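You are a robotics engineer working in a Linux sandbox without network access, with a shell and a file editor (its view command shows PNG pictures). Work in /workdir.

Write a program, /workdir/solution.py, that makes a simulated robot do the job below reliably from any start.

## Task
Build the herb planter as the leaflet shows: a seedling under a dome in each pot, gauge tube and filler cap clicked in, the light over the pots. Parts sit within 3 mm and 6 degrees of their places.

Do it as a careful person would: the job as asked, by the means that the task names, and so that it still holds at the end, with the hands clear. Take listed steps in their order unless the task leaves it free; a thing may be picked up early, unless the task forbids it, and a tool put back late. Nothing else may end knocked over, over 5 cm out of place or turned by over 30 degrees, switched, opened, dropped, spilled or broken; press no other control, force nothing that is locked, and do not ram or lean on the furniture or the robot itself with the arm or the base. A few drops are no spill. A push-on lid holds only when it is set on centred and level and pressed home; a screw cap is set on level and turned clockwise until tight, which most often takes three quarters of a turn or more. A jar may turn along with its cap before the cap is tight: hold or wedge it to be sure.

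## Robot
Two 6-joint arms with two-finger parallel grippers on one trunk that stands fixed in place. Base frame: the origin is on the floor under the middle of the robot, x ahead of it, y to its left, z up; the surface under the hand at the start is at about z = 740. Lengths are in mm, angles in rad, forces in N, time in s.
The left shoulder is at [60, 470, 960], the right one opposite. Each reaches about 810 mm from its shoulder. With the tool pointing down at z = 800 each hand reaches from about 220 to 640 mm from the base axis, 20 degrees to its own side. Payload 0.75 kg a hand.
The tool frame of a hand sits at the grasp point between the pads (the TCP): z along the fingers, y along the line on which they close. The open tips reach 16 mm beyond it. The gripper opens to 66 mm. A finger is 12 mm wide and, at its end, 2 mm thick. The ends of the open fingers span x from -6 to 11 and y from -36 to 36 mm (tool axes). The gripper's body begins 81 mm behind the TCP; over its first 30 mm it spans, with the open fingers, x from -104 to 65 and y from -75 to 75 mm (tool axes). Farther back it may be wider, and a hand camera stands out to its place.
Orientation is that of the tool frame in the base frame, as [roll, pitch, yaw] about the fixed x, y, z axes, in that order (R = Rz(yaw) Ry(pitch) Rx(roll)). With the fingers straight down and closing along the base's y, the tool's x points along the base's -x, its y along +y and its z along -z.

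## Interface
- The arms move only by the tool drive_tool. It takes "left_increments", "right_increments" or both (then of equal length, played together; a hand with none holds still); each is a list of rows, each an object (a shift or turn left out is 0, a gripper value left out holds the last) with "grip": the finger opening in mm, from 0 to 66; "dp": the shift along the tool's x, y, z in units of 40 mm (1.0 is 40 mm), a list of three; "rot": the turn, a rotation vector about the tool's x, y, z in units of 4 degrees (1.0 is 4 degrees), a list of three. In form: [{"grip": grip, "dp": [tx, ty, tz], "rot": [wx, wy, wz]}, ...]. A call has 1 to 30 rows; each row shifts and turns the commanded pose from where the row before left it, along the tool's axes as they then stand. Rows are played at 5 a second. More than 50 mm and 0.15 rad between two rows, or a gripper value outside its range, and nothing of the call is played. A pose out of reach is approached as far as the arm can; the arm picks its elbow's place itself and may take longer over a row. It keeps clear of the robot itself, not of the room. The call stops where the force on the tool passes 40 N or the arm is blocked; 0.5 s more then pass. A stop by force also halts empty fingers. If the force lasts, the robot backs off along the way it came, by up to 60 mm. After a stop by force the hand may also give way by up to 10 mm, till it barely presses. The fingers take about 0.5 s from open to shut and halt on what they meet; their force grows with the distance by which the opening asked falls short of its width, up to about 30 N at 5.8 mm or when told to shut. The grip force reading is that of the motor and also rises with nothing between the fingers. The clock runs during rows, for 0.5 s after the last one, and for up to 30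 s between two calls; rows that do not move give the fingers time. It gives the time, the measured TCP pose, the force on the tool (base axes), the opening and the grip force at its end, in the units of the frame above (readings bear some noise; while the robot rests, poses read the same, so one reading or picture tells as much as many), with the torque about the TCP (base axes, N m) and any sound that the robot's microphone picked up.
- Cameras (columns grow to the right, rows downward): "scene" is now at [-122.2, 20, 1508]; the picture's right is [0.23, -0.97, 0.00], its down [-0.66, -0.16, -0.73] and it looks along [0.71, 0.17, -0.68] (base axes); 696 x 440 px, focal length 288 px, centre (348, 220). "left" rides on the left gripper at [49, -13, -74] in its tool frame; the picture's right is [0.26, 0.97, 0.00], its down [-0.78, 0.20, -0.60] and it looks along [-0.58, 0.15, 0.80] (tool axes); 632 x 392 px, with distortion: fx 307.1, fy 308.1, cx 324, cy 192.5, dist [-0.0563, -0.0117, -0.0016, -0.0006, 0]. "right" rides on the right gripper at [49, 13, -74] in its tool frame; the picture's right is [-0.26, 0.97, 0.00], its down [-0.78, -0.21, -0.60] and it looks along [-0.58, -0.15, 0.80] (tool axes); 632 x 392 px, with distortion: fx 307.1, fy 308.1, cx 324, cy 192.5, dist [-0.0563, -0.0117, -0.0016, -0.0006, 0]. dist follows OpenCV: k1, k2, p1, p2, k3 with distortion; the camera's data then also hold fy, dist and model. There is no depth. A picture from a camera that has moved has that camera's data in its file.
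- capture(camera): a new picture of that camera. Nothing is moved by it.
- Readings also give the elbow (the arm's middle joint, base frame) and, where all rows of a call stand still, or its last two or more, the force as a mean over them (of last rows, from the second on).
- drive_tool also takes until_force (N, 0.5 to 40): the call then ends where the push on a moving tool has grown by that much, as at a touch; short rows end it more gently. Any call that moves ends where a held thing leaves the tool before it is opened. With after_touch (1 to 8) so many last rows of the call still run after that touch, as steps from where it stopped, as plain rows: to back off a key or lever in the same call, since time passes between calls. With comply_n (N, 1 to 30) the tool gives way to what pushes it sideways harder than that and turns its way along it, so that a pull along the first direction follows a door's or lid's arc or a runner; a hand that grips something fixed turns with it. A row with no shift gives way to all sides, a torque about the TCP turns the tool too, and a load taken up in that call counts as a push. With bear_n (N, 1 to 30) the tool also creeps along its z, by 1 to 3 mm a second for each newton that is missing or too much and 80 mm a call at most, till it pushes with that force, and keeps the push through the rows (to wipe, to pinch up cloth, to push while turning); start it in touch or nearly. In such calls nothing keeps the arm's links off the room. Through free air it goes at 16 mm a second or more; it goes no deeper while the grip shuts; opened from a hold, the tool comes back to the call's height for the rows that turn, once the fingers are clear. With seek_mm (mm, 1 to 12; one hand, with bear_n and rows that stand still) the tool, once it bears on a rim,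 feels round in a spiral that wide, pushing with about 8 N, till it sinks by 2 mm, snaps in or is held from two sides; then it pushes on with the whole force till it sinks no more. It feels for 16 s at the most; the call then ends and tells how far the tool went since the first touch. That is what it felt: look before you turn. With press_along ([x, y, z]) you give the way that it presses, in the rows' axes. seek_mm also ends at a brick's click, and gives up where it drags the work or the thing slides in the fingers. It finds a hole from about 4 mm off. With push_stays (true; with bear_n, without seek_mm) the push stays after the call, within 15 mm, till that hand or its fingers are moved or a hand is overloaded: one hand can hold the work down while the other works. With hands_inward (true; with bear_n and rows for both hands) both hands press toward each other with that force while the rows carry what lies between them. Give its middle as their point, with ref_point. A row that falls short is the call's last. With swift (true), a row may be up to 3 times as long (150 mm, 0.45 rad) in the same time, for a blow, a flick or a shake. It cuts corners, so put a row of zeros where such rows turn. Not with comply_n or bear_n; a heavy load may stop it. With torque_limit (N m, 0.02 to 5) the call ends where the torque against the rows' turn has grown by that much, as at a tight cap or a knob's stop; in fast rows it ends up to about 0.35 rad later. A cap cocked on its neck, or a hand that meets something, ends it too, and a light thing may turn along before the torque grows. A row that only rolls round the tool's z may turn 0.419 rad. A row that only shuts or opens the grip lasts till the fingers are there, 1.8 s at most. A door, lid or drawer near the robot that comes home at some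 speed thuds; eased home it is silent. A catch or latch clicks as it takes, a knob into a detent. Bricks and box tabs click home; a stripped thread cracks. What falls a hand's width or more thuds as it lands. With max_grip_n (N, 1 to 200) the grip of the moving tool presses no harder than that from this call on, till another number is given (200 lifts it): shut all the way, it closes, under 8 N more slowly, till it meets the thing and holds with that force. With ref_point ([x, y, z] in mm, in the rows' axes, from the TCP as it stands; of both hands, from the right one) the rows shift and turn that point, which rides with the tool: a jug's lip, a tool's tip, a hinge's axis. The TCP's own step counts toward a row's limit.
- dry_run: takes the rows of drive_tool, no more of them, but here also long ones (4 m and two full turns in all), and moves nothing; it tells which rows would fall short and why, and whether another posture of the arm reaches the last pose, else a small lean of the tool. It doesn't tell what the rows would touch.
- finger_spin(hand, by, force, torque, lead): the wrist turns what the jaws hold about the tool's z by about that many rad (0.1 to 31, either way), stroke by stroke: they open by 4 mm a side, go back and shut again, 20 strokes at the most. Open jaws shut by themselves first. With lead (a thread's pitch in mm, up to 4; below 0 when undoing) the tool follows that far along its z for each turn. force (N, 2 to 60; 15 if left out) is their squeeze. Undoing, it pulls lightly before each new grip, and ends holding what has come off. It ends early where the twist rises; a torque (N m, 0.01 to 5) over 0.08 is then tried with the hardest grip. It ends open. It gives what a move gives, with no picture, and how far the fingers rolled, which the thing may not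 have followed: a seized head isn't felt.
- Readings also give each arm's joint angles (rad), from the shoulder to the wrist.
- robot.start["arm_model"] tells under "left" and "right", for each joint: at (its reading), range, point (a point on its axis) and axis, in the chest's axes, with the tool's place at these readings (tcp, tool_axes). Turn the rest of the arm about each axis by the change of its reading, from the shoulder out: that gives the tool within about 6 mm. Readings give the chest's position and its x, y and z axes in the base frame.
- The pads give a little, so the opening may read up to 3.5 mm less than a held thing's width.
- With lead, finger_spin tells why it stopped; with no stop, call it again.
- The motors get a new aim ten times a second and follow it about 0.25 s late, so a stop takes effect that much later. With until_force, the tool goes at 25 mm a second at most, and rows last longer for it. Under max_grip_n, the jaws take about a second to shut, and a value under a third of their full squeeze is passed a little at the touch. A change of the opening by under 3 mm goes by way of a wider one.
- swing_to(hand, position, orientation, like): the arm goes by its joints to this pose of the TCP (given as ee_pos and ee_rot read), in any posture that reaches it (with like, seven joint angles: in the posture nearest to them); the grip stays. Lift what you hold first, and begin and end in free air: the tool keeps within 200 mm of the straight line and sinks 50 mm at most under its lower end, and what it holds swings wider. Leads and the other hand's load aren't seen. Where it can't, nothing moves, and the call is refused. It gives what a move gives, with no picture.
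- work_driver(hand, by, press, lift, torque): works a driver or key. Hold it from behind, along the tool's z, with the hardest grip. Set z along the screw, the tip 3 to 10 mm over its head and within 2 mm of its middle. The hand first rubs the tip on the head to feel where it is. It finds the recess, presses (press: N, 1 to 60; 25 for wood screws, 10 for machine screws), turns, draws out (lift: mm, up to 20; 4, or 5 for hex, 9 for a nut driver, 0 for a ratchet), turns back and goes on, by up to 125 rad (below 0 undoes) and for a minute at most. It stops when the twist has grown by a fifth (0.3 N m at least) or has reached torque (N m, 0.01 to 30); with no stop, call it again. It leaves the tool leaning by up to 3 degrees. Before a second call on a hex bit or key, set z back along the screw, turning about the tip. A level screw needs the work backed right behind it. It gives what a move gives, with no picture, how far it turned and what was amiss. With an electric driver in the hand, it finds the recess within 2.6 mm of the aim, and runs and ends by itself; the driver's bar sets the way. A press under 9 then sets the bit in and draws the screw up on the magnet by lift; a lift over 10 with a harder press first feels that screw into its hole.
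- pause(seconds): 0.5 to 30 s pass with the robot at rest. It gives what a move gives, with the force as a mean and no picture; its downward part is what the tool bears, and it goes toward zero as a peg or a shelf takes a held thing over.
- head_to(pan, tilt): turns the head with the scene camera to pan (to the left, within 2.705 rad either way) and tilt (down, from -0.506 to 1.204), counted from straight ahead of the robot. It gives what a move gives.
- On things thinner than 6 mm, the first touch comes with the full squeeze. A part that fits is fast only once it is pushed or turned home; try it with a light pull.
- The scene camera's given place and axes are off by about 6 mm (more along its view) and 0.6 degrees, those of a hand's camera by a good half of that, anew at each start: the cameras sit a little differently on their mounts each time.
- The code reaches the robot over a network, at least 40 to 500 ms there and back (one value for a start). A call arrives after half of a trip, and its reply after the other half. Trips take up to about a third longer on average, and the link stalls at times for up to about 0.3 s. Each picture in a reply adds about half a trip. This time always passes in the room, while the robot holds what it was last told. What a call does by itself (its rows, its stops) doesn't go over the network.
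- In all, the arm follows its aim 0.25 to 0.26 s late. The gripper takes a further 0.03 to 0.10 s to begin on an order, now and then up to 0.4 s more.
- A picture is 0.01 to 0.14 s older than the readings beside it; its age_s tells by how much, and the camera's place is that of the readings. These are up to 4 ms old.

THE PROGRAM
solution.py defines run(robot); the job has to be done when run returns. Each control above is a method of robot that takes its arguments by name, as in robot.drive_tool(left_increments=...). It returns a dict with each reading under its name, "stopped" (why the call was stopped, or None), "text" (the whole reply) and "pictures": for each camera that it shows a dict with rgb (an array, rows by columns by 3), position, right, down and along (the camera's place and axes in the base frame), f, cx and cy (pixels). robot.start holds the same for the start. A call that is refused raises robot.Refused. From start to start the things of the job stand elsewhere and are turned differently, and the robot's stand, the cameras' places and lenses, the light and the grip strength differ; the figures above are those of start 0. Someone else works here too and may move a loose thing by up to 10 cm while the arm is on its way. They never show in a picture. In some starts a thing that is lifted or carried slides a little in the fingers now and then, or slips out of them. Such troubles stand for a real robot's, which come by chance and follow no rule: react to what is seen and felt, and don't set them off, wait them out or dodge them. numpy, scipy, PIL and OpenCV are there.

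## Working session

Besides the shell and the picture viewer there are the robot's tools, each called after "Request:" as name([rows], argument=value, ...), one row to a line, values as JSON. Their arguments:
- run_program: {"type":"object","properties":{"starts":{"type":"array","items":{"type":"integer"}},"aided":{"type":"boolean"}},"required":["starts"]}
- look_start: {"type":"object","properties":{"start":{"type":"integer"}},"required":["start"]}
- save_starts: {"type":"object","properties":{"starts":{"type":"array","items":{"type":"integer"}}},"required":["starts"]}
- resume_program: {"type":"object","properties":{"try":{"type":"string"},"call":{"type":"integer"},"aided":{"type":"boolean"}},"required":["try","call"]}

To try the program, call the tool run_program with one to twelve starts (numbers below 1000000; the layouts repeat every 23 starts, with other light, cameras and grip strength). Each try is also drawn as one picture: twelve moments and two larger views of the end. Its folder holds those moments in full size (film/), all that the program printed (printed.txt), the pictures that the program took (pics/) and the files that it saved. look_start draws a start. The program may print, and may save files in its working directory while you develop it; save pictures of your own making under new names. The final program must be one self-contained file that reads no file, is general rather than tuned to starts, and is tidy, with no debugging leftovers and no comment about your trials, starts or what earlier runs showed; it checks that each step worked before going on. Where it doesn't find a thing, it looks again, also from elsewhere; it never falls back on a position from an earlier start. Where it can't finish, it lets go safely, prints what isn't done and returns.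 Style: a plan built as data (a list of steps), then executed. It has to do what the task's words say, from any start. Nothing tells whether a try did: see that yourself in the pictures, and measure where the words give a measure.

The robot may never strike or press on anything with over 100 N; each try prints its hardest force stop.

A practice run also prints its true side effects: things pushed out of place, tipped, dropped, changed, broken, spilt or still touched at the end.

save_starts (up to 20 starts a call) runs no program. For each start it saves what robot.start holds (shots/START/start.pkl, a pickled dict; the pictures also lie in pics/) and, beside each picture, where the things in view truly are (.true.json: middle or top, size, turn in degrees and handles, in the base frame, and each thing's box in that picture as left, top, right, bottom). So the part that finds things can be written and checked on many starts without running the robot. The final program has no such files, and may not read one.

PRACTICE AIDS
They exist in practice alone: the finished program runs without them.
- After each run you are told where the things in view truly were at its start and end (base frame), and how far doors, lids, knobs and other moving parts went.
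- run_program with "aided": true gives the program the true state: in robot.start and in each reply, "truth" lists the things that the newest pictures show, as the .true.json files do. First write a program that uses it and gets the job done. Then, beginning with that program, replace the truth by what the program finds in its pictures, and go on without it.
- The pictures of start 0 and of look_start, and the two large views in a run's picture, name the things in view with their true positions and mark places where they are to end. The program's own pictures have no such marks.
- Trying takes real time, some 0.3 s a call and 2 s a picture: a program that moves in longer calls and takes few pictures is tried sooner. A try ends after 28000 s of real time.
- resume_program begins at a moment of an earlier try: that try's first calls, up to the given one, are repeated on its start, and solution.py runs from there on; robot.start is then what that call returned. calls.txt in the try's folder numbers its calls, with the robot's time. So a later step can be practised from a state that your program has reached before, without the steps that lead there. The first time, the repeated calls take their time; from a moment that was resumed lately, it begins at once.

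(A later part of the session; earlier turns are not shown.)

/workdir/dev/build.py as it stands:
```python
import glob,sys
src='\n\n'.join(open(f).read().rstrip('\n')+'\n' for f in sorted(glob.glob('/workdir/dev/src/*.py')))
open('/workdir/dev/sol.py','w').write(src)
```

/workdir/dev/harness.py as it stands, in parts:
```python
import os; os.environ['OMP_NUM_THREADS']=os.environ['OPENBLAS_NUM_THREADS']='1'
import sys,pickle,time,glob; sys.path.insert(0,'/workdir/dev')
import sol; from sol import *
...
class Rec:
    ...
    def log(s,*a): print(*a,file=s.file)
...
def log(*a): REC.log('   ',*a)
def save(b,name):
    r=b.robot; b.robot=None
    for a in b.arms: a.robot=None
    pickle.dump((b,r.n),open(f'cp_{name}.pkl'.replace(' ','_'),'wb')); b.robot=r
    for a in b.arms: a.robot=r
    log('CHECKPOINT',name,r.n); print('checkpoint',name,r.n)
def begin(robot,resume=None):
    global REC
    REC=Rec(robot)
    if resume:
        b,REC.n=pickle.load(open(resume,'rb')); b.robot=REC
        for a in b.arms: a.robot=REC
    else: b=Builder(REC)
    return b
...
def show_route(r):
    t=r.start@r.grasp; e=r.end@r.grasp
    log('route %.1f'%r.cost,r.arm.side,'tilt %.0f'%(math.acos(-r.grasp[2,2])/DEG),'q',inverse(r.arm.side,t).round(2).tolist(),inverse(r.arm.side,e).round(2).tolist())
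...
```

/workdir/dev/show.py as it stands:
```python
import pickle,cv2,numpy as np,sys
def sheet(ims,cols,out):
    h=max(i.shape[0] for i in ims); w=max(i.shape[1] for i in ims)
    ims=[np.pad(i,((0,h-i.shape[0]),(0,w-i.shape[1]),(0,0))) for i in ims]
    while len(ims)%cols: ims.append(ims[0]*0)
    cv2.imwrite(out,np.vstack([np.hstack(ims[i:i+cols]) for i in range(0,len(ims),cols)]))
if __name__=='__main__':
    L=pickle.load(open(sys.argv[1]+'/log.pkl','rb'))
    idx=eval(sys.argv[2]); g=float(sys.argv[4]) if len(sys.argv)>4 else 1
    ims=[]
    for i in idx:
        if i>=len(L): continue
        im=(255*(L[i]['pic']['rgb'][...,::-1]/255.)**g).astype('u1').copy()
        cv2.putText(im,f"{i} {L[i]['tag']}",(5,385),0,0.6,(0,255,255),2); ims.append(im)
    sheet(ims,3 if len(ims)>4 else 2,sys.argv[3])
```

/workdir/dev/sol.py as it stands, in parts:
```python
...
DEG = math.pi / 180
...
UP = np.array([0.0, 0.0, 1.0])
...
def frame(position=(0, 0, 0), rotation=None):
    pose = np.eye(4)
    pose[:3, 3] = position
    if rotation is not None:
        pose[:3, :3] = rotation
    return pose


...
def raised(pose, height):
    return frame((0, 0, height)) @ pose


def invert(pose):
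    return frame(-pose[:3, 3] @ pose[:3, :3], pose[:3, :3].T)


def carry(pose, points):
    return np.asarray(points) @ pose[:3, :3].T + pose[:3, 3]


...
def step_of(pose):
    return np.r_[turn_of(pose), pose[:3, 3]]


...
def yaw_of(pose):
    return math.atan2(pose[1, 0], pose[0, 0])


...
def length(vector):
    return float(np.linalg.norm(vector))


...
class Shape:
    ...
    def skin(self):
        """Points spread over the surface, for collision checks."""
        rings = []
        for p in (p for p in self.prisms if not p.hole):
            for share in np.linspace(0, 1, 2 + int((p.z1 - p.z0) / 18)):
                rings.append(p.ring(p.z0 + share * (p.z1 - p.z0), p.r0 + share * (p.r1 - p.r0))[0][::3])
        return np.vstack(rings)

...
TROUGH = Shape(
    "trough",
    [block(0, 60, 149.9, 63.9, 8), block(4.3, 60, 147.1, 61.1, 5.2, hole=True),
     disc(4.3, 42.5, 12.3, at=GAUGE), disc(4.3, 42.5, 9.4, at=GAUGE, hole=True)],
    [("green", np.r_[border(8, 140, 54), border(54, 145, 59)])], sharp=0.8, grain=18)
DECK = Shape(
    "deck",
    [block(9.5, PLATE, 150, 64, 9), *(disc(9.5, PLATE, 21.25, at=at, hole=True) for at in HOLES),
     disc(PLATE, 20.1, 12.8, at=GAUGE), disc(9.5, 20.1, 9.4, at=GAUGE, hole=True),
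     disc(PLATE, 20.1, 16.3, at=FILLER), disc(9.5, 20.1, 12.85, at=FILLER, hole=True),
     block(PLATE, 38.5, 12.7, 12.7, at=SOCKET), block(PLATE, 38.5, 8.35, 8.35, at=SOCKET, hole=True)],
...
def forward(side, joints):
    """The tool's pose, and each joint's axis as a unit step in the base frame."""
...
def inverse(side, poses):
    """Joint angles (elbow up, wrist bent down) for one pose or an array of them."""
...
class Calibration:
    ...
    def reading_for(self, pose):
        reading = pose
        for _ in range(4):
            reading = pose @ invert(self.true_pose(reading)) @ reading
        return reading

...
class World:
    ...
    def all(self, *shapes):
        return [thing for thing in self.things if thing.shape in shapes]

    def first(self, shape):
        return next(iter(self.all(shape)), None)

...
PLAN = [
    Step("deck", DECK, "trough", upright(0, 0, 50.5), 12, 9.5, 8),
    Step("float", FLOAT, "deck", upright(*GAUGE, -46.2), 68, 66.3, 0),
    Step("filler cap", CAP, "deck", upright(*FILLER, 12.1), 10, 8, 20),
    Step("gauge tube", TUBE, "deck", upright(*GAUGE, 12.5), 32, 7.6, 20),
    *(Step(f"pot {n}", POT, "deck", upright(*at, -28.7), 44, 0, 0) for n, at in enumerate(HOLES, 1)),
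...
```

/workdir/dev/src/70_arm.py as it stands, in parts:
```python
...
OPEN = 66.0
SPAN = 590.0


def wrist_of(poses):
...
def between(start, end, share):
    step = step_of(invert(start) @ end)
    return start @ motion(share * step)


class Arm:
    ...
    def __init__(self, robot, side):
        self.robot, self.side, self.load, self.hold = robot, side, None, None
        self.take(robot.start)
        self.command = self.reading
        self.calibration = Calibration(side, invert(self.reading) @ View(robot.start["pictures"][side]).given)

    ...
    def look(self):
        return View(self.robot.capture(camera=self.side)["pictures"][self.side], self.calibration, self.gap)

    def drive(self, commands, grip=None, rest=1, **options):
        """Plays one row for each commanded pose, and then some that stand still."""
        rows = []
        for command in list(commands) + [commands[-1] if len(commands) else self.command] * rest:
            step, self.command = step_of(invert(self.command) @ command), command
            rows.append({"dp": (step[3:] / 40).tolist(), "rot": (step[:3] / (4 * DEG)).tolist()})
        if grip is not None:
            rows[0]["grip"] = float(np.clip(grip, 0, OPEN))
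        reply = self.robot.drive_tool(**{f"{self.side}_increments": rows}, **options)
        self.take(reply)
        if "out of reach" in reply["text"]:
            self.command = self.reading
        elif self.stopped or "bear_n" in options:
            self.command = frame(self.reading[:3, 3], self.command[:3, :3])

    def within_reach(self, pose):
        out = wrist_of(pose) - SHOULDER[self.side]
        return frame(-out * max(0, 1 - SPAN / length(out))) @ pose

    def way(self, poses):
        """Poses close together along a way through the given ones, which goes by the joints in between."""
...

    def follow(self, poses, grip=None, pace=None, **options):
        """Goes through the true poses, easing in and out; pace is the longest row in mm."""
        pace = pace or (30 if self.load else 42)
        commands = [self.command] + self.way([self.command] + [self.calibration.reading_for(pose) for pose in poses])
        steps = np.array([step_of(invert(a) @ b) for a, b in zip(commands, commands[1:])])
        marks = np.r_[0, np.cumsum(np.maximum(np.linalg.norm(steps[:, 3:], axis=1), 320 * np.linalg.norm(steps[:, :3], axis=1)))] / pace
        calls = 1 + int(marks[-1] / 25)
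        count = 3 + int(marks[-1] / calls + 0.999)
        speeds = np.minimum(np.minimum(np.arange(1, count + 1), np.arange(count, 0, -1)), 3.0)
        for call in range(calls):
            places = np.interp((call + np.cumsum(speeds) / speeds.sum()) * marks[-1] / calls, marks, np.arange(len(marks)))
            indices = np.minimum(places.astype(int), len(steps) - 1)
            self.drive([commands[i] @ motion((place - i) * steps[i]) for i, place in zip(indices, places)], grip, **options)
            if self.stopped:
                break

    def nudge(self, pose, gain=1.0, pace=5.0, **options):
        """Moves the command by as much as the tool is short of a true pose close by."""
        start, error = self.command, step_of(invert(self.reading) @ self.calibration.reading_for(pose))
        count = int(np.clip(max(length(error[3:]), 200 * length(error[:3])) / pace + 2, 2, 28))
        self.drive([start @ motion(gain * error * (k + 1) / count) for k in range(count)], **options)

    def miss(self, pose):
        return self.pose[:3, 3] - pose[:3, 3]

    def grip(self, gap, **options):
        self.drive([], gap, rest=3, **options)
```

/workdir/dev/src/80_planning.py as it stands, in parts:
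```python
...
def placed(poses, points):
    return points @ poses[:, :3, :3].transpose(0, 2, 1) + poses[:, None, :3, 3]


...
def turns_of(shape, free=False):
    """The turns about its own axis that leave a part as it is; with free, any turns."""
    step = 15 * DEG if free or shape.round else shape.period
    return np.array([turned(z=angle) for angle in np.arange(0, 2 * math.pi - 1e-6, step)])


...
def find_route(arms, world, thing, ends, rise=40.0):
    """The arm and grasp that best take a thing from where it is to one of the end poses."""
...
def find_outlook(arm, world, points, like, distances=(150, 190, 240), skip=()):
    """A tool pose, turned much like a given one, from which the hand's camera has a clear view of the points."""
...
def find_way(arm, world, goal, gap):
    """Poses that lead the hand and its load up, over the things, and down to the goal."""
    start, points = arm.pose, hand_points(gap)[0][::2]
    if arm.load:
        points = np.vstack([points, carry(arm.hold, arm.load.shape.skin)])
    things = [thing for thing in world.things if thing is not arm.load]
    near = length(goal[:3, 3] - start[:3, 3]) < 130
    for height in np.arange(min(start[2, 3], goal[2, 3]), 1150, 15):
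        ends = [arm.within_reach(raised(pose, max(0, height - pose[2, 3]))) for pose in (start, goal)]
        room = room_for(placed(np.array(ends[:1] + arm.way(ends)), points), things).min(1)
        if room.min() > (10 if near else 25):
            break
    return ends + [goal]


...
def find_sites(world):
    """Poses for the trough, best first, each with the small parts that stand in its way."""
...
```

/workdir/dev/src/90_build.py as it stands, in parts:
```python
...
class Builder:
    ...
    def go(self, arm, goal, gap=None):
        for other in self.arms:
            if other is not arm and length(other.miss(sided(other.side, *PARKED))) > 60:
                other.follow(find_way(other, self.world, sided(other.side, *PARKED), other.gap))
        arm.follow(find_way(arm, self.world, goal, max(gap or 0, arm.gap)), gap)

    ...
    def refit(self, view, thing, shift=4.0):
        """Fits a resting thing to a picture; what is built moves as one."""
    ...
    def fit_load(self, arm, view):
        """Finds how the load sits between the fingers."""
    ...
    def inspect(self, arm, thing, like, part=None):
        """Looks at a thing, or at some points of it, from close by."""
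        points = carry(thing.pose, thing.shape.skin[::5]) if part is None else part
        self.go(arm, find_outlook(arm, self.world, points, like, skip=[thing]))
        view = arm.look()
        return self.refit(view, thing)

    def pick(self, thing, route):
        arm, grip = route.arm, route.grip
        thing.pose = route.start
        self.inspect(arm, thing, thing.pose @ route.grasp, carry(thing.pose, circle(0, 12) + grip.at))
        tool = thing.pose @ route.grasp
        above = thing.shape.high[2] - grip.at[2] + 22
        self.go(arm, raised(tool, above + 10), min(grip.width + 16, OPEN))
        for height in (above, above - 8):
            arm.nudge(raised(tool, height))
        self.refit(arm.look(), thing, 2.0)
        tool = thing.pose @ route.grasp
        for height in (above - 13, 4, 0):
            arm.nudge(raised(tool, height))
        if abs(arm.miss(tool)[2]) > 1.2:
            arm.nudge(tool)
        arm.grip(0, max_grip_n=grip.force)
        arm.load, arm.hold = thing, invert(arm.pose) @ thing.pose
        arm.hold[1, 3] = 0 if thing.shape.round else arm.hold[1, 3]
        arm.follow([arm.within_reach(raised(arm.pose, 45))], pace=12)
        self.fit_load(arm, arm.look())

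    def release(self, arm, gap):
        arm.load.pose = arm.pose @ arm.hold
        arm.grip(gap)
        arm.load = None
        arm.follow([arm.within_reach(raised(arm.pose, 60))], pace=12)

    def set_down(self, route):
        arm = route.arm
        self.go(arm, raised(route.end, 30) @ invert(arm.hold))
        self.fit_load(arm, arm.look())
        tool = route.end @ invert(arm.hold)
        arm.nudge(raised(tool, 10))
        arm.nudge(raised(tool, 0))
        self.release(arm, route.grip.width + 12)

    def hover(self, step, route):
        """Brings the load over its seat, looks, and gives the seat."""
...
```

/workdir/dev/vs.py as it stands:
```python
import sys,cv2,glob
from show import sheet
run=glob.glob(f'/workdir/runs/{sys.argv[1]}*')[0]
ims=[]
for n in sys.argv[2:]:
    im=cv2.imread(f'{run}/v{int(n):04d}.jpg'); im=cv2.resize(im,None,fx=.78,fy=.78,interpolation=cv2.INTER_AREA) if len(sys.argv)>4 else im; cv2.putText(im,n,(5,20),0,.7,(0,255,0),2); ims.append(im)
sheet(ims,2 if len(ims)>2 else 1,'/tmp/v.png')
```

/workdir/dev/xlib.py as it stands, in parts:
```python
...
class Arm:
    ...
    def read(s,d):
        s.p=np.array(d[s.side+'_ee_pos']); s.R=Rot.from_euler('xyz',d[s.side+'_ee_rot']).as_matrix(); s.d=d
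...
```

View /tmp/v.png

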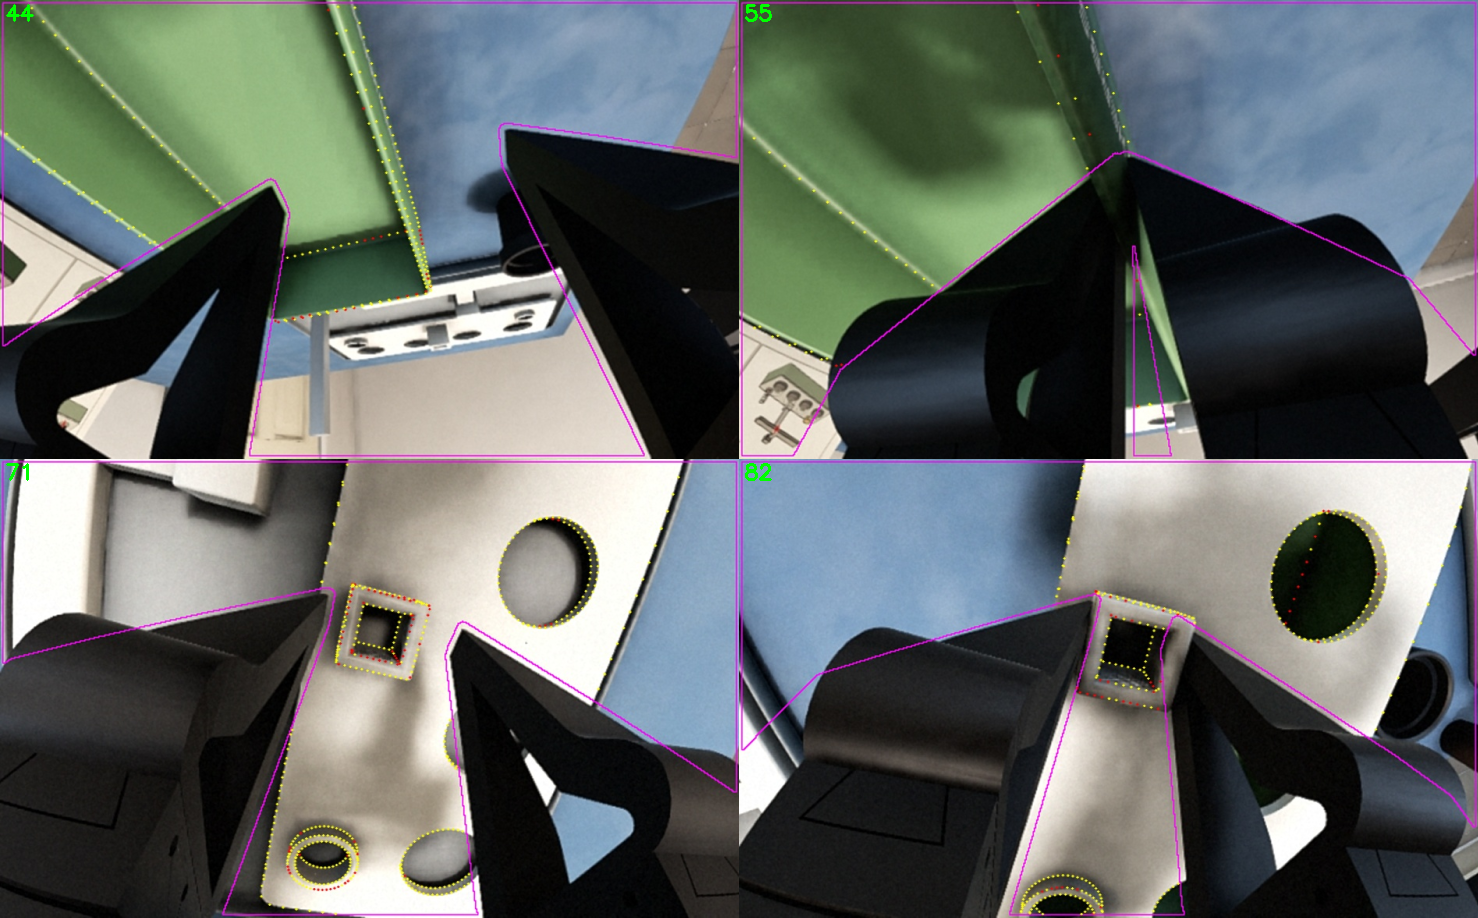

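```bash
cd /workdir/dev; python - <<'EOF'
p='/workdir/dev/src/70_arm.py'; s=open(p).read()
s=s.replace('''        if "out of reach" in reply["text"]:
            self.command = self.reading
        elif self.stopped or "bear_n" in options:
            self.command = frame(self.reading[:3, 3], self.command[:3, :3])
''','''        if self.stopped or "out of reach" in reply["text"]:
            self.command = self.reading
        elif "bear_n" in options:
            self.command = frame(self.reading[:3, 3], self.command[:3, :3])
''')
s=s.replace("self.robot, self.side, self.load, self.hold = robot, side, None, None","self.robot, self.side, self.load, self.hold, self.sag = robot, side, None, None, np.zeros(6)")
s=s.replace("self.way([self.command] + [self.calibration.reading_for(pose) for pose in poses])","self.way([self.command] + [self.command_for(pose) for pose in poses])")
s=s.replace('''    def follow(''','''    def command_for(self, pose):
        reading = self.calibration.reading_for(pose)
        joints = inverse(self.side, reading)
        return forward(self.side, joints + self.sag)[0] @ invert(forward(self.side, joints)[0]) @ reading

    def weigh(self):
        """Notes by how much the joints give under the load, after a lift."""
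        self.sag = (inverse(self.side, self.command) - inverse(self.side, self.reading) - RISING) * (self.load is not None)

    def follow(''')
s=s.replace("SPAN = 590.0\n","SPAN = 590.0\nRISING = np.array([0, -0.018, 0, 0, 0, 0])\n")
s+='''
    def press(self, force, way=-UP, seconds=1.0, **options):
        """Creeps along a way in the base frame till the tool pushes with the force."""
        along = (way @ self.pose[:3, :3]).tolist()
        self.drive([], rest=round(5 * seconds), bear_n=force, press_along=along, **options)
'''
open(p,'w').write(s)
p='/workdir/dev/src/80_planning.py'; s=open(p).read()
s=s.replace("(10 if near else 25)","(14 if near else 32)")
open(p,'w').write(s)
p='/workdir/dev/src/90_build.py'; s=open(p).read()
s=s.replace('''        arm.follow([arm.within_reach(raised(arm.pose, 45))], pace=12)
        self.fit_load''','''        lifted = arm.within_reach(raised(arm.pose, 40))
        arm.nudge(lifted, pace=8)
        arm.nudge(lifted, pace=8)
        arm.weigh()
        self.fit_load''')
s=s.replace('''        arm.grip(gap)
        arm.load = None
''','''        arm.grip(gap)
        arm.load = None
        arm.weigh()
''')
s=s.replace('''        arm.nudge(raised(tool, 0))
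        self.release''','''        arm.nudge(raised(tool, 0))
        arm.drive([between(arm.command, raised(arm.reading, -4), k / 6) for k in range(1, 7)])
        self.release''')
s=s.replace('''        points = carry(thing.pose, thing.shape.skin[::5]) if part is None else part
        self.go(arm, find_outlook(arm, self.world, points, like, skip=[thing]))
''','''        points = carry(thing.pose, thing.shape.skin[::5]) if part is None else part
        distances = np.array([150, 190, 240]) + 0.6 * np.ptp(points, axis=0).max()
        self.go(arm, find_outlook(arm, self.world, points, like, distances, [thing]))
''')
open(p,'w').write(s)
EOF
cat > /workdir/solution.py <<'EOF'
import sys; sys.path.insert(0,'/workdir/dev')
from harness import *
import harness
def put(b,step,thing=None,off=(0,0),seek=True):
    W=b.world; ends=b.placed[step.on].pose@step.seat@turns_of(step.shape)
    rs=[(find_route(b.arms,W,t,ends,step.clear+14),t) for t in W.all(step.shape) if t not in b.placed.values()]
    r,thing=min([x for x in rs if x[0]],key=lambda x:x[0].cost); show_route(r); arm=r.arm
    if step.shape is DECK: b.inspect(arm,b.placed['trough'],r.end@r.grasp)
    b.pick(thing,r)
    if step.shape is DECK: seat=r.end; b.go(arm,raised(seat,30)@invert(arm.hold)); b.fit_load(arm,arm.look())
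    else: seat=b.hover(step,r)
    tool=seat@invert(arm.hold)
    arm.nudge(raised(tool,step.entry+10)); arm.nudge(raised(tool,step.entry+6))
    v=arm.look(); b.fit_load(arm,v)
    if step.shape is not DECK:
        rel=invert(b.placed[step.on].pose)@seat; b.refit(v,b.placed[step.on],1.0); seat=b.placed[step.on].pose@rel
    tool=seat@invert(arm.hold)
    save(b,step.name+' hover')
    for k in range(5):
        arm.nudge(raised(tool,step.entry+4-.5*k),gain=.8)
        if length(arm.miss(tool)[:2])<.5: break
    arm.press(3,seconds=2); log('pressed 3',arm.miss(tool))
    v=arm.look(); b.fit_load(arm,v)
    if arm.miss(tool)[2]>step.entry-2.5:
        arm.press(max(step.push,8),seek_mm=4); log('seek',arm.miss(tool))
    arm.press(max(step.push,3),seconds=4); log('pressed',arm.miss(tool))
    v=arm.look(); b.fit_load(arm,v)
    arm.drive([raised(arm.command,2)]*2)
    b.release(arm,r.grip.width+10); thing.pose=seat; b.placed[step.name]=thing
    b.inspect(arm,thing,tool); log('rel',step_of(invert(seat)@thing.pose)*np.repeat((1/DEG,1),3)); save(b,step.name)
def run(robot):
    b=begin(robot,'/workdir/runs/015_start0/cp_survey.pkl')
    for a in b.arms: a.sag=np.zeros(6)
    W=b.world; trough=W.first(TROUGH)
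    pose,bl=next(find_sites(W)); log('site',pose[:3,3],yaw_of(pose)/DEG,len(bl))
    r=find_route(b.arms,W,trough,pose[None]); show_route(r)
    b.pick(trough,r); b.set_down(r); b.inspect(r.arm,trough,r.arm.pose); save(b,'trough')
    for step in PLAN[:4]: put(b,step)
EOF
python build.py
```

```text
(no output)
```

Request:
resume_program(try="015_start0", call=42, aided=true)

```text
start 0: the program ran to its end; ended at 390 s after 157 calls; force stops 1, the hardest at 40 N; side effects: none; picture: runs/016_start0/film.png
truly, at the start (base frame, mm): planter trough middle [522.0, -31.0, 770.0], turned -91.0 degrees; planter deck middle [480.0, 384.0, 763.0], turned 180.0 degrees; seedling pot middle [376.0, -125.0, 766.0], turned -120.0 degrees; basil seedling middle [608.0, -379.0, 780.0], turned -98.0 degrees; seedling dome middle [538.0, -281.0, 765.0], turned -110.0 degrees; seedling pot middle [752.0, -350.0, 766.0], turned -96.0 degrees; basil seedling middle [295.0, -207.0, 776.0], turned -163.0 degrees; seedling dome middle [522.0, -570.0, 761.0], turned 11.0 degrees; seedling pot middle [385.0, 115.0, 766.0], turned 65.0 degrees; basil seedling middle [407.0, -316.0, 780.0], turned 133.0 degrees; seedling dome middle [368.0, -250.0, 765.0], turned -9.0 degrees; seedling pot middle [618.0, -304.0, 770.0], turned 21.0 degrees; basil seedling middle [633.0, -111.0, 776.0], turned -130.0 degrees; seedling dome middle [426.0, -395.0, 765.0], turned -2.0 degrees; level float middle [568.0, -444.0, 788.0], turned -91.0 degrees; light post middle [604.0, 250.0, 809.0], turned -90.0 degrees
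truly, at the end (base frame, mm): planter trough middle [438.0, -52.0, 770.0], turned -36.0 degrees; planter deck middle [443.0, -52.0, 806.0], turned -36.0 degrees; seedling pot middle [376.0, -125.0, 766.0], turned -120.0 degrees; basil seedling middle [608.0, -380.0, 780.0], turned -98.0 degrees; seedling dome middle [538.0, -282.0, 765.0], turned -110.0 degrees; seedling pot middle [752.0, -350.0, 766.0], turned -96.0 degrees; basil seedling middle [295.0, -207.0, 776.0], turned -163.0 degrees; seedling dome middle [522.0, -570.0, 761.0], turned 11.0 degrees; seedling pot middle [368.0, 125.0, 766.0], turned 35.0 degrees; basil seedling middle [407.0, -317.0, 780.0], turned 133.0 degrees; seedling dome middle [368.0, -250.0, 765.0], turned -9.0 degrees; seedling pot middle [618.0, -305.0, 770.0], turned 21.0 degrees; basil seedling middle [633.0, -111.0, 776.0], turned -130.0 degrees; seedling dome middle [427.0, -396.0, 765.0], turned -2.0 degrees; level float middle [571.0, 45.0, 747.0], turned 1.0 degrees; light post middle [604.0, 250.0, 809.0], turned -90.0 degrees
checkpoint trough 64
checkpoint deck hover 87
checkpoint deck 99
checkpoint float hover 119
checkpoint float 134
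checkpoint filler cap hover 154
checkpoint filler cap 168
checkpoint gauge tube hover 187
checkpoint gauge tube 199
```

```bash
cd /workdir/runs/016_start0; sed 's/stops so far: [0-9]*, the hardest at [0-9]* N//' trace.txt | sed -n '20,105p' | cut -c1-300
```

```text
53 100s r 7  [454.4 -37.2 795.1] F [ 1.8  1.9 -9.3] gap 2.7 29.9 
    miss [ -8.2  -7.6 -35. ] [-2.4  2.6  0.1]
54 102s r 7  [458.7 -33.9 804. ] F [ 22.1  21.  -16.1] gap 2.7 29.9 
    miss [ -3.9  -4.3 -26.1] [-2.   2.1 -0.3]
55 capture right
    load trough step [ 0.3 -2.9 -0. ] [-0.7  0.3  1.2] doubt [0.1 0.3 0.4] [1.8 0.2 0.6] rating 0.94 seen 53 vs truth [ 1.   5.  -2.2]
56 104s r 20  [452.2 -40.9 809.2] F [ 0.3  0.4 -3. ] gap 2.7 30.3  | stopped in row 4 (right hand): the force on the tool passed its limit at 40 N (the readings are from after the stop); the commanded pose is now the measured one
57 capture right
    load trough step [-0.  -1.2  0.1] [ 0.4 -0.1 -0.4] doubt [0.1 0.3 0.4] [1.7 0.2 0.5] rating 0.78 seen 53 vs truth [ 0.8  5.  -1.9]
58 111s r 29  [411.6 -93.7 792.1] F [ 9.9  7.6 -5.9] gap 3.0 29.5 
    miss [  6.1  -5.3 -12.9] [-0.8  0.7 -3.3]
59 112s r 5  [401.9 -90.4 792.6] F [ 6.6  5.1 -6.7] gap 2.7 30.2 
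    miss [-3.7 -1.9 -2.3] [-0.2  0.2  1.4]
60 114s r 7  [402.2 -90.7 791.4] F [-5.7 -6.9  3.3] gap 2.7 29.6 
61 117s r 3  [402.1 -90.7 791.4] F [-1.8 -0.4 -0.4] gap 14.8 0.0 
62 119s r 10  [399.1 -92.7 838. ] F [ 1.2  1.2 -4.4] gap 14.8 0.2 
63 122s r 13  [ 435.9 -125.4  986. ] F [ 1.7  2.2 -3.9] gap 14.8 0.1 
64 capture right
    refit trough step [ 0.7 -0.2  0.1] [ 6.7 -3.2  1.5] doubt [0.4 0.3 0.2] [0.4 0.4 0.6] rating 0.83 seen 315 vs truth [ 2.  -2.1 -2.1]
    CHECKPOINT trough 64
    route 3.3 left tilt 10 q [0.27, 0.69, 1.53, 0.05, 1.1, 0.24] [0.9, 1.01, 0.72, -0.08, 1.25, -2.72]
65 128s r 21  [ 174.3 -555.  1012.7] F [ 3.5 -2.2  1.3] gap 14.8 0.0 
66 133s l 22  [444.4 102.5 960.1] F [-5.1  4.  -1.2] gap 66.1 0.0 
67 capture left
    refit trough step [-0.2 -0.  -0.7] [ 1.8 -4.5 -0.6] doubt [0.3 0.3 0.3] [0.4 0.6 0.7] rating 0.78 seen 291 vs truth [ 3.8 -6.6 -2.8]
68 137s l 16  [468.2 340.3 832.2] F [ 6.1 -3.2 -2.3] gap 66.1 0.2 
69 capture left
    refit deck step [-0.3  0.2 -0. ] [-0.6 -0.3  0.1] doubt [0.2 0.1 0.1] [0.2 0.1 0.3] rating 1.06 seen 429 vs truth [ 0.5 -1.9  3.7]
70 139s l 7  [482.2 339.6 820.4] F [-7.   2.1  1. ] gap 41.0 0.1 
71 141s l 5  [483.  343.8 812.2] F [-5.3  1.9  2. ] gap 41.0 0.0 
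    miss [-0.3 -0.2  1.1] [-0.2  0.5  0.1]
72 142s l 4  [486.2 344.1 804. ] F [-2.2  1.   1.7] gap 41.0 0.1 
    miss [2.9 0.2 0.8] [ 0.  -0.2  0.1]
73 capture left
    refit deck step [ 0.1 -0.   0. ] [0.7 0.4 0.3] doubt [0.2 0.1 0.1] [0.1 0.1 0.2] rating 1.00 seen 418 vs truth [ 1.2 -1.5  4. ]
74 144s l 4  [485.5 344.4 800.5] F [ 1.3 -1.1  2. ] gap 41.0 0.0 
    miss [1.5 0.3 2.1] [-0.2 -0.5  0.2]
75 146s l 6  [483.2 344.7 779.5] F [-0.9  0.9  2.9] gap 41.0 0.0 
    miss [-0.8  0.7 -2.4] [0.2 0.2 0. ]
76 147s l 3  [483.3 344.6 779.3] F [-0.7 -0.8  3. ] gap 41.0 0.1 
    miss [-0.7  0.6  1.4] [0.2 0.1 0. ]
77 148s l 3  [484.  343.8 776.6] F [-4.   0.1  1.7] gap 41.0 0.0 
    miss [ 0.1 -0.1 -1.3] [-0.2 -0.1 -0.2]
78 150s l 3 {'max_grip_n': 200} [483.9 343.4 776.5] F [-3.5  0.7  2.5] gap 25.5 30.5 
79 152s l 8  [476.3 345.7 801.1] F [ 0.6 -0.2 -7.2] gap 25.5 29.6 
    miss [ -7.7   1.8 -15.5] [ 0.4  1.9 -0.5]
80 154s l 5  [484.  343.7 815.9] F [ 0.6 -0.3 -7.1] gap 25.5 30.1 
    miss [-0.  -0.1 -0.7] [0.1 0.1 0.2]
81 capture left
    load deck step [ 0.3 -0.6  0.1] [ 0.  -0.3  0.2] doubt [0.2 0.1 0.1] [0.1 0.1 0.2] rating 0.98 seen 320 vs truth [ 0.8 -1.6  4.4]
82 160s l 28  [498.8 194.3 969.5] F [-8.6  5.7 -3.4] gap 25.5 29.7 
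83 167s l 28  [456.4  -0.2 866.6] F [-2.2  2.5  1. ] gap 25.5 30.1 
84 capture left
    load deck step [0.1 0.  0.1] [ 0.1 -0.  -0.1] doubt [0.2 0.1 0.1] [0.1 0.1 0.2] rating 1.02 seen 320 vs truth [ 0.6 -2.   3.9]
85 169s l 7  [452.9  -1.9 844.8] F [ 1.7 -1.5  1.9] gap 25.5 29.6 
    miss [ 1.9 -1.   2.1] [-0.  -0.  -0.3]
86 170s l 4  [450.2   0.6 832.7] F [-1.1  0.6  0.9] gap 25.5 29.8 
    miss [-0.8  1.6 -6. ] [ 0.3  0.3 -0.2]
87 capture left
    load deck step [-0. -0. -0.] [-0.  0.  0.] doubt [0.2 0.1 0.1] [0.1 0.1 0.2] rating 1.04 seen 320 vs truth [ 0.3 -1.9  3.8]
    CHECKPOINT deck hover 87
88 172s l 3  [449.4  -0.  832.4] F [-1.6  1.  -1.1] gap 25.5 30.3 
    miss [-1.6  1.  -4.3] [0.3 0.4 0.3]
89 173s l 3  [450.   -0.1 833.1] F [-6.4  7.7 -1.8] gap 25.5 30.1 
    miss [-1.   0.9 -3.1] [0.4 0.2 0.3]
90 174s l 3  [450.6  -0.8 833.5] F [-3.1  4.  -3.6] gap 25.5 29.6 
    miss [-0.4  0.2 -2.2] [ 0.3  0.1 -0.1]
91 177s l 10 {'bear_n': 3, 'press_along': [-0.18, 0.01, 0.98]} [455.4  -3.9 829.7] F [ 1.9 -1.5  3.4] gap 25.5 29.7 
    pressed 3 [ 4.5 -2.7  6.5]
92 capture left
    load deck step [0.  0.2 0.1] [-0. -0. -0.] doubt [0.2 0.1 0.1] [0.1 0.1 0.2] rating 1.03 seen 319 vs truth [ 0.8 -1.3  3.5]
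93 182s l 20 {'bear_n': 8, 'press_along': [-0.21, 0.0, 0.98]} [455.9  -4.2 829.6] F [ 3.2 -3.2  8.2] gap 25.5 30.0 
    pressed [ 5.1 -3.   6.5]
94 capture left
    load deck step [ 0.  -0.2  0. ] [ 0. -0.  0.] doubt [0.2 0.1 0.1] [0.1 0.1 0.2] rating 1.00 seen 320 vs truth [ 0.3 -1.6  3.3]
95 183s l 3  [455.8  -4.3 829.7] F [ 0.5 -1.4  5.7] gap 25.5 30.0 
96 185s l 3  [455.2  -4.4 829.1] F [ 0.5 -0.2  1.6] gap 35.3 0.0 
97 187s l 9  [449.6   2.6 861.4] F [ 1.4 -0.1 -3.3] gap 35.3 0.1 
98 192s l 19  [473.9 125.5 982.6] F [ 9.9 -7.2  1.3] gap 35.3 0.0 
99 capture left
    refit deck step [-0.5 -0.3 -1. ] [ 3.6 -5.   1.8] doubt [0.5 0.3 0.3] [0.5 0.6 0.7] rating 0.69 seen 338 vs truth [-1.7 -3.4 -1.8]
    rel [-0.3 -0.5 -1.   5.6 -2.7  1.9]
    CHECKPOINT deck 99
    route 2.1 right tilt 24 q [-0.04, 0.5, 1.71, 0.39, 0.6, -0.85] [0.67, 0.88, 0.99, 0.06, 0.85, -0.15]
100 198s l 24  [ 160.3  565.7 1009.6] F [3.4 2.8 1.9] gap 35.3 0.0 
101 201s r 15  [ 554.2 -442.7  899.3] F [-7.8 -0.7  0.4] gap 14.8 0.1 
```

```bash
cd /workdir/dev; python vs.py 016 64 67 99 119; cd /workdir/runs/016_start0; sed 's/stops so far: [0-9]*, the hardest at [0-9]* N//' trace.txt | sed -n '106,200p' | cut -c1-420 | grep -v "^    miss"
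```

```text
102 capture right
    refit float step [-0.   0.1  0. ] [-0.8 -1.5  0.8] doubt [0.2 0.3 0. ] [0.5 0.2 1.3] rating 1.06 seen 49 vs truth [-0.9 -2.7  0.7]
103 204s r 7  [ 566.8 -440.5  861.5] F [ 7.5  0.3 -2.2] gap 21.7 0.1 
104 205s r 4  [ 566.2 -444.1  862.9] F [ 8.  -1.  -2.1] gap 21.7 0.0 
105 206s r 4  [ 566.9 -447.3  860.5] F [ 5.5 -0.6 -0.6] gap 21.7 0.0 
106 capture right
    refit float step [-0.  -0.1  0. ] [-1.2 -0.8 -0.2] doubt [0.2 0.3 0. ] [0.6 0.3 0.8] rating 1.04 seen 60 vs truth [-2.2 -3.5  0.5]
107 208s r 4  [ 565.4 -447.7  857.2] F [ 1.4 -1.2  1.1] gap 21.7 0.0 
108 210s r 6  [ 564.9 -447.6  839.3] F [-3.6  0.   1.7] gap 21.7 0.0 
109 211s r 4  [ 565.8 -445.2  834.4] F [-2.2 -0.6  2.4] gap 21.7 0.1 
110 213s r 3 {'max_grip_n': 200} [ 565.9 -445.2  834. ] F [-3.6 -1.   3.1] gap 4.6 30.0 
111 215s r 7  [ 560.6 -444.5  858.7] F [ 1.3  0.6 -4.7] gap 4.6 30.4 
112 216s r 4  [ 566.  -444.2  873.2] F [ 0.7 -0.2 -3.7] gap 4.6 29.9 
113 capture right
    load float step [ 0.1 -0.  -0. ] [-0.2  0.   0.5] doubt [0.5 1.4 1. ] [1.3 0.2 1.1] rating 0.91 seen 68 vs truth [-1.9 -2.7  0.6]
114 221s r 21  [557.7 -69.  940. ] F [0.3 1.2 1.8] gap 4.6 30.2 
115 223s r 7  [556.5 -67.2 912. ] F [-6.9 -5.4 -0.2] gap 4.6 30.2 
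116 capture right
    load float step [-0.1 -0.6  0. ] [ 0.5 -0.1  0.3] doubt [0.5 0.9 1. ] [0.9 0.2 1.1] rating 0.97 seen 68 vs truth [-1.  -3.3  0.4]
    refit deck step [-0.2 -0.5  1.8] [5.2 6.7 0.7] doubt [0.9 0.8 1.1] [0.8 2.2 1.4] rating 0.28 seen 49 vs truth [ 3.3  3.3 -1.1]
117 225s r 5  [564.3 -57.8 912.1] F [-10.   -8.1  -0.9] gap 4.6 30.3 
118 227s r 4  [563.  -55.8 905.9] F [8.1 6.8 4.2] gap 4.6 30.3 
119 capture right
    load float step [ 0.   0.1 -0. ] [-0.  0.  0.] doubt [0.5 1.3 1. ] [1.2 0.2 1.1] rating 0.92 seen 68 vs truth [-1.2 -3.7  0.4]
    refit deck step [ 0.2  0.2 -0.2] [ 0.3 -0.7 -0.2] doubt [0.9 0.8 0.3] [0.7 0.7 1.2] rating 0.33 seen 33 vs truth [ 3.7  1.6 -3.4]
    CHECKPOINT float hover 119
120 228s r 3  [562.7 -55.7 903.6] F [11.1  8.2  4.8] gap 4.6 30.0 
121 230s r 3  [561.6 -56.5 904.3] F [-0.6 -0.1  0.8] gap 4.6 30.3 
122 231s r 3  [561.  -56.8 903.6] F [10.8  8.5  4.8] gap 4.6 30.0 
123 232s r 3  [561.  -56.9 903.6] F [4.  2.6 3.4] gap 4.6 29.9 
124 233s r 3  [561.  -56.9 903.7] F [3.7 2.9 1.9] gap 4.6 30.3 
125 236s r 10 {'bear_n': 3, 'press_along': [0.41, 0.01, 0.91]} [562.6 -55.7 903.4] F [5.  3.3 4.7] gap 4.6 29.8 
    pressed 3 [ 0.4  1.6 68.6]
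126 capture right
    load float step [-0.1  1.3  0. ] [ 0.2 -0.  -0.1] doubt [0.5 1.2 1. ] [1.2 0.2 1.1] rating 0.98 seen 67 vs truth [-1.5 -3.2 -0.5]
127 254s r 5 {'bear_n': 8, 'press_along': [0.42, 0.01, 0.91], 'seek_mm': 4} [563.6 -54.9 899.4] F [ 8.6  8.6 11.5] gap 4.9 29.8 the right tool went since the first touch: [0.6, 0.8, -3.7] | 
    seek [ 1.4  2.4 64.7]
128 258s r 20 {'bear_n': 3, 'press_along': [0.44, 0.01, 0.9]} [561.7 -58.6 900. ] F [-1.6  0.5  4.6] gap 4.6 30.4 
    pressed [-0.5 -1.3 65.2]
129 capture right
    load float step [ 0.   1.5 -0. ] [-0.6  0.  -1. ] doubt [0.5 1.2 1. ] [1.2 0.2 1.1] rating 0.99 seen 65 vs truth [-0.9 -3.5 -0.5]
130 260s r 3  [561.7 -58.8 900.1] F [2.8 3.2 4.3] gap 4.6 29.9 
131 262s r 3  [561.6 -57.5 900.6] F [1.6 2.  0.3] gap 15.6 0.1 
132 264s r 9  [560.4 -66.5 930.1] F [ 2.7  1.6 -4.1] gap 15.6 0.0 
133 267s r 7  [526.4 -99.1 840.4] F [ 8.9  7.4 -2.2] gap 15.6 0.0 
134 capture right
    refit float step [-0. -0. -0.] [-0.   0.2  0.1] doubt [0.4 0.4 0. ] [2.  1.8 1.2] rating 0.32 seen 21 vs truth [  -9.2 -100.    43.1]
    rel [-0.   0.   0.   0.1  0.1  0.1]
    CHECKPOINT float 134
    route 1.1 right tilt 16 q [-0.05, 0.86, 1.26, -0.16, 0.77, 0.5] [1.04, 0.83, 1.08, 0.0, 0.94, -0.04]
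135 271s r 16  [ 630.8 -514.2  822.7] F [ 0.7 -0.2  2.4] gap 15.6 0.1 
136 capture right
    refit filler cap step [-0.  0.  0.] [-0.  -0.6 -2.1] doubt [0.4 0.4 0. ] [0.2 0.2 0.6] rating 1.04 seen 69 vs truth 
137 273s r 6  [ 632.6 -523.5  768.3] F [11.1 -1.2 -3.8] gap 50.5 0.1 
138 275s r 6  [ 631.  -520.7  786.6] F [11.1 -1.1 -2.9] gap 50.5 0.3 
139 276s r 4  [ 633.7 -520.7  786.4] F [ 6.  -0.9 -1.3] gap 50.5 0.1 
140 capture right
    refit filler cap step [-0.1 -0.1 -0. ] [0.1 0.3 0.4] doubt [0.3 0.3 0. ] [0.3 0.2 0.4] rating 0.96 seen 88 vs truth 
141 278s r 5  [ 633.9 -519.5  783.5] F [-3.9 -1.5  2. ] gap 50.5 0.1 
142 280s r 6  [ 631.8 -517.6  764.9] F [-8.2  0.1  1.8] gap 50.5 0.0 
143 281s r 3  [ 632.6 -518.9  761.7] F [-0.7 -0.3  1.9] gap 50.5 0.0 
144 283s r 3 {'max_grip_n': 200} [ 632.9 -520.   761.5] F [-4.7  0.5  2.5] gap 32.3 30.3 
145 285s r 7  [ 626.9 -519.8  782.8] F [ 5.  -1.2 -4.5] gap 32.3 29.9 
146 286s r 5  [ 631.6 -519.7  801.2] F [ 3.3  0.5 -3. ] gap 32.3 30.5 
147 capture right
    load filler cap step [ 0.4 -0.9 -0.1] [-0.2 -0.2 -0. ] doubt [0.7 0.4 1. ] [0.2 0.1 0.4] rating 0.98 seen 59 vs truth 
148 291s r 17  [ 585.6 -227.8  894.3] F [-3.5 -0.9 -1.8] gap 32.3 29.9 
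149 295s r 17  [363.5  35.2 873.1] F [-0.8 -1.9  2.9] gap 32.3 30.3 
150 297s r 8  [364.5  47.3 843.6] F [-5.1 -8.9 -0.2] gap 32.3 29.9 
151 capture right
    load filler cap step [-0.   0.2  0. ] [ 0.2  0.  -0.4] doubt [0.7 0.4 1. ] [0.2 0.1 0.4] rating 0.96 seen 59 vs truth 
    refit deck step [ 0.1  0.3 -0.8] [-2.1  2.2 -0.4] doubt [0.6 0.5 0.3] [0.4 0.4 0.5] rating 0.32 seen 266 vs truth [-5.3  8.7  8.2]
```

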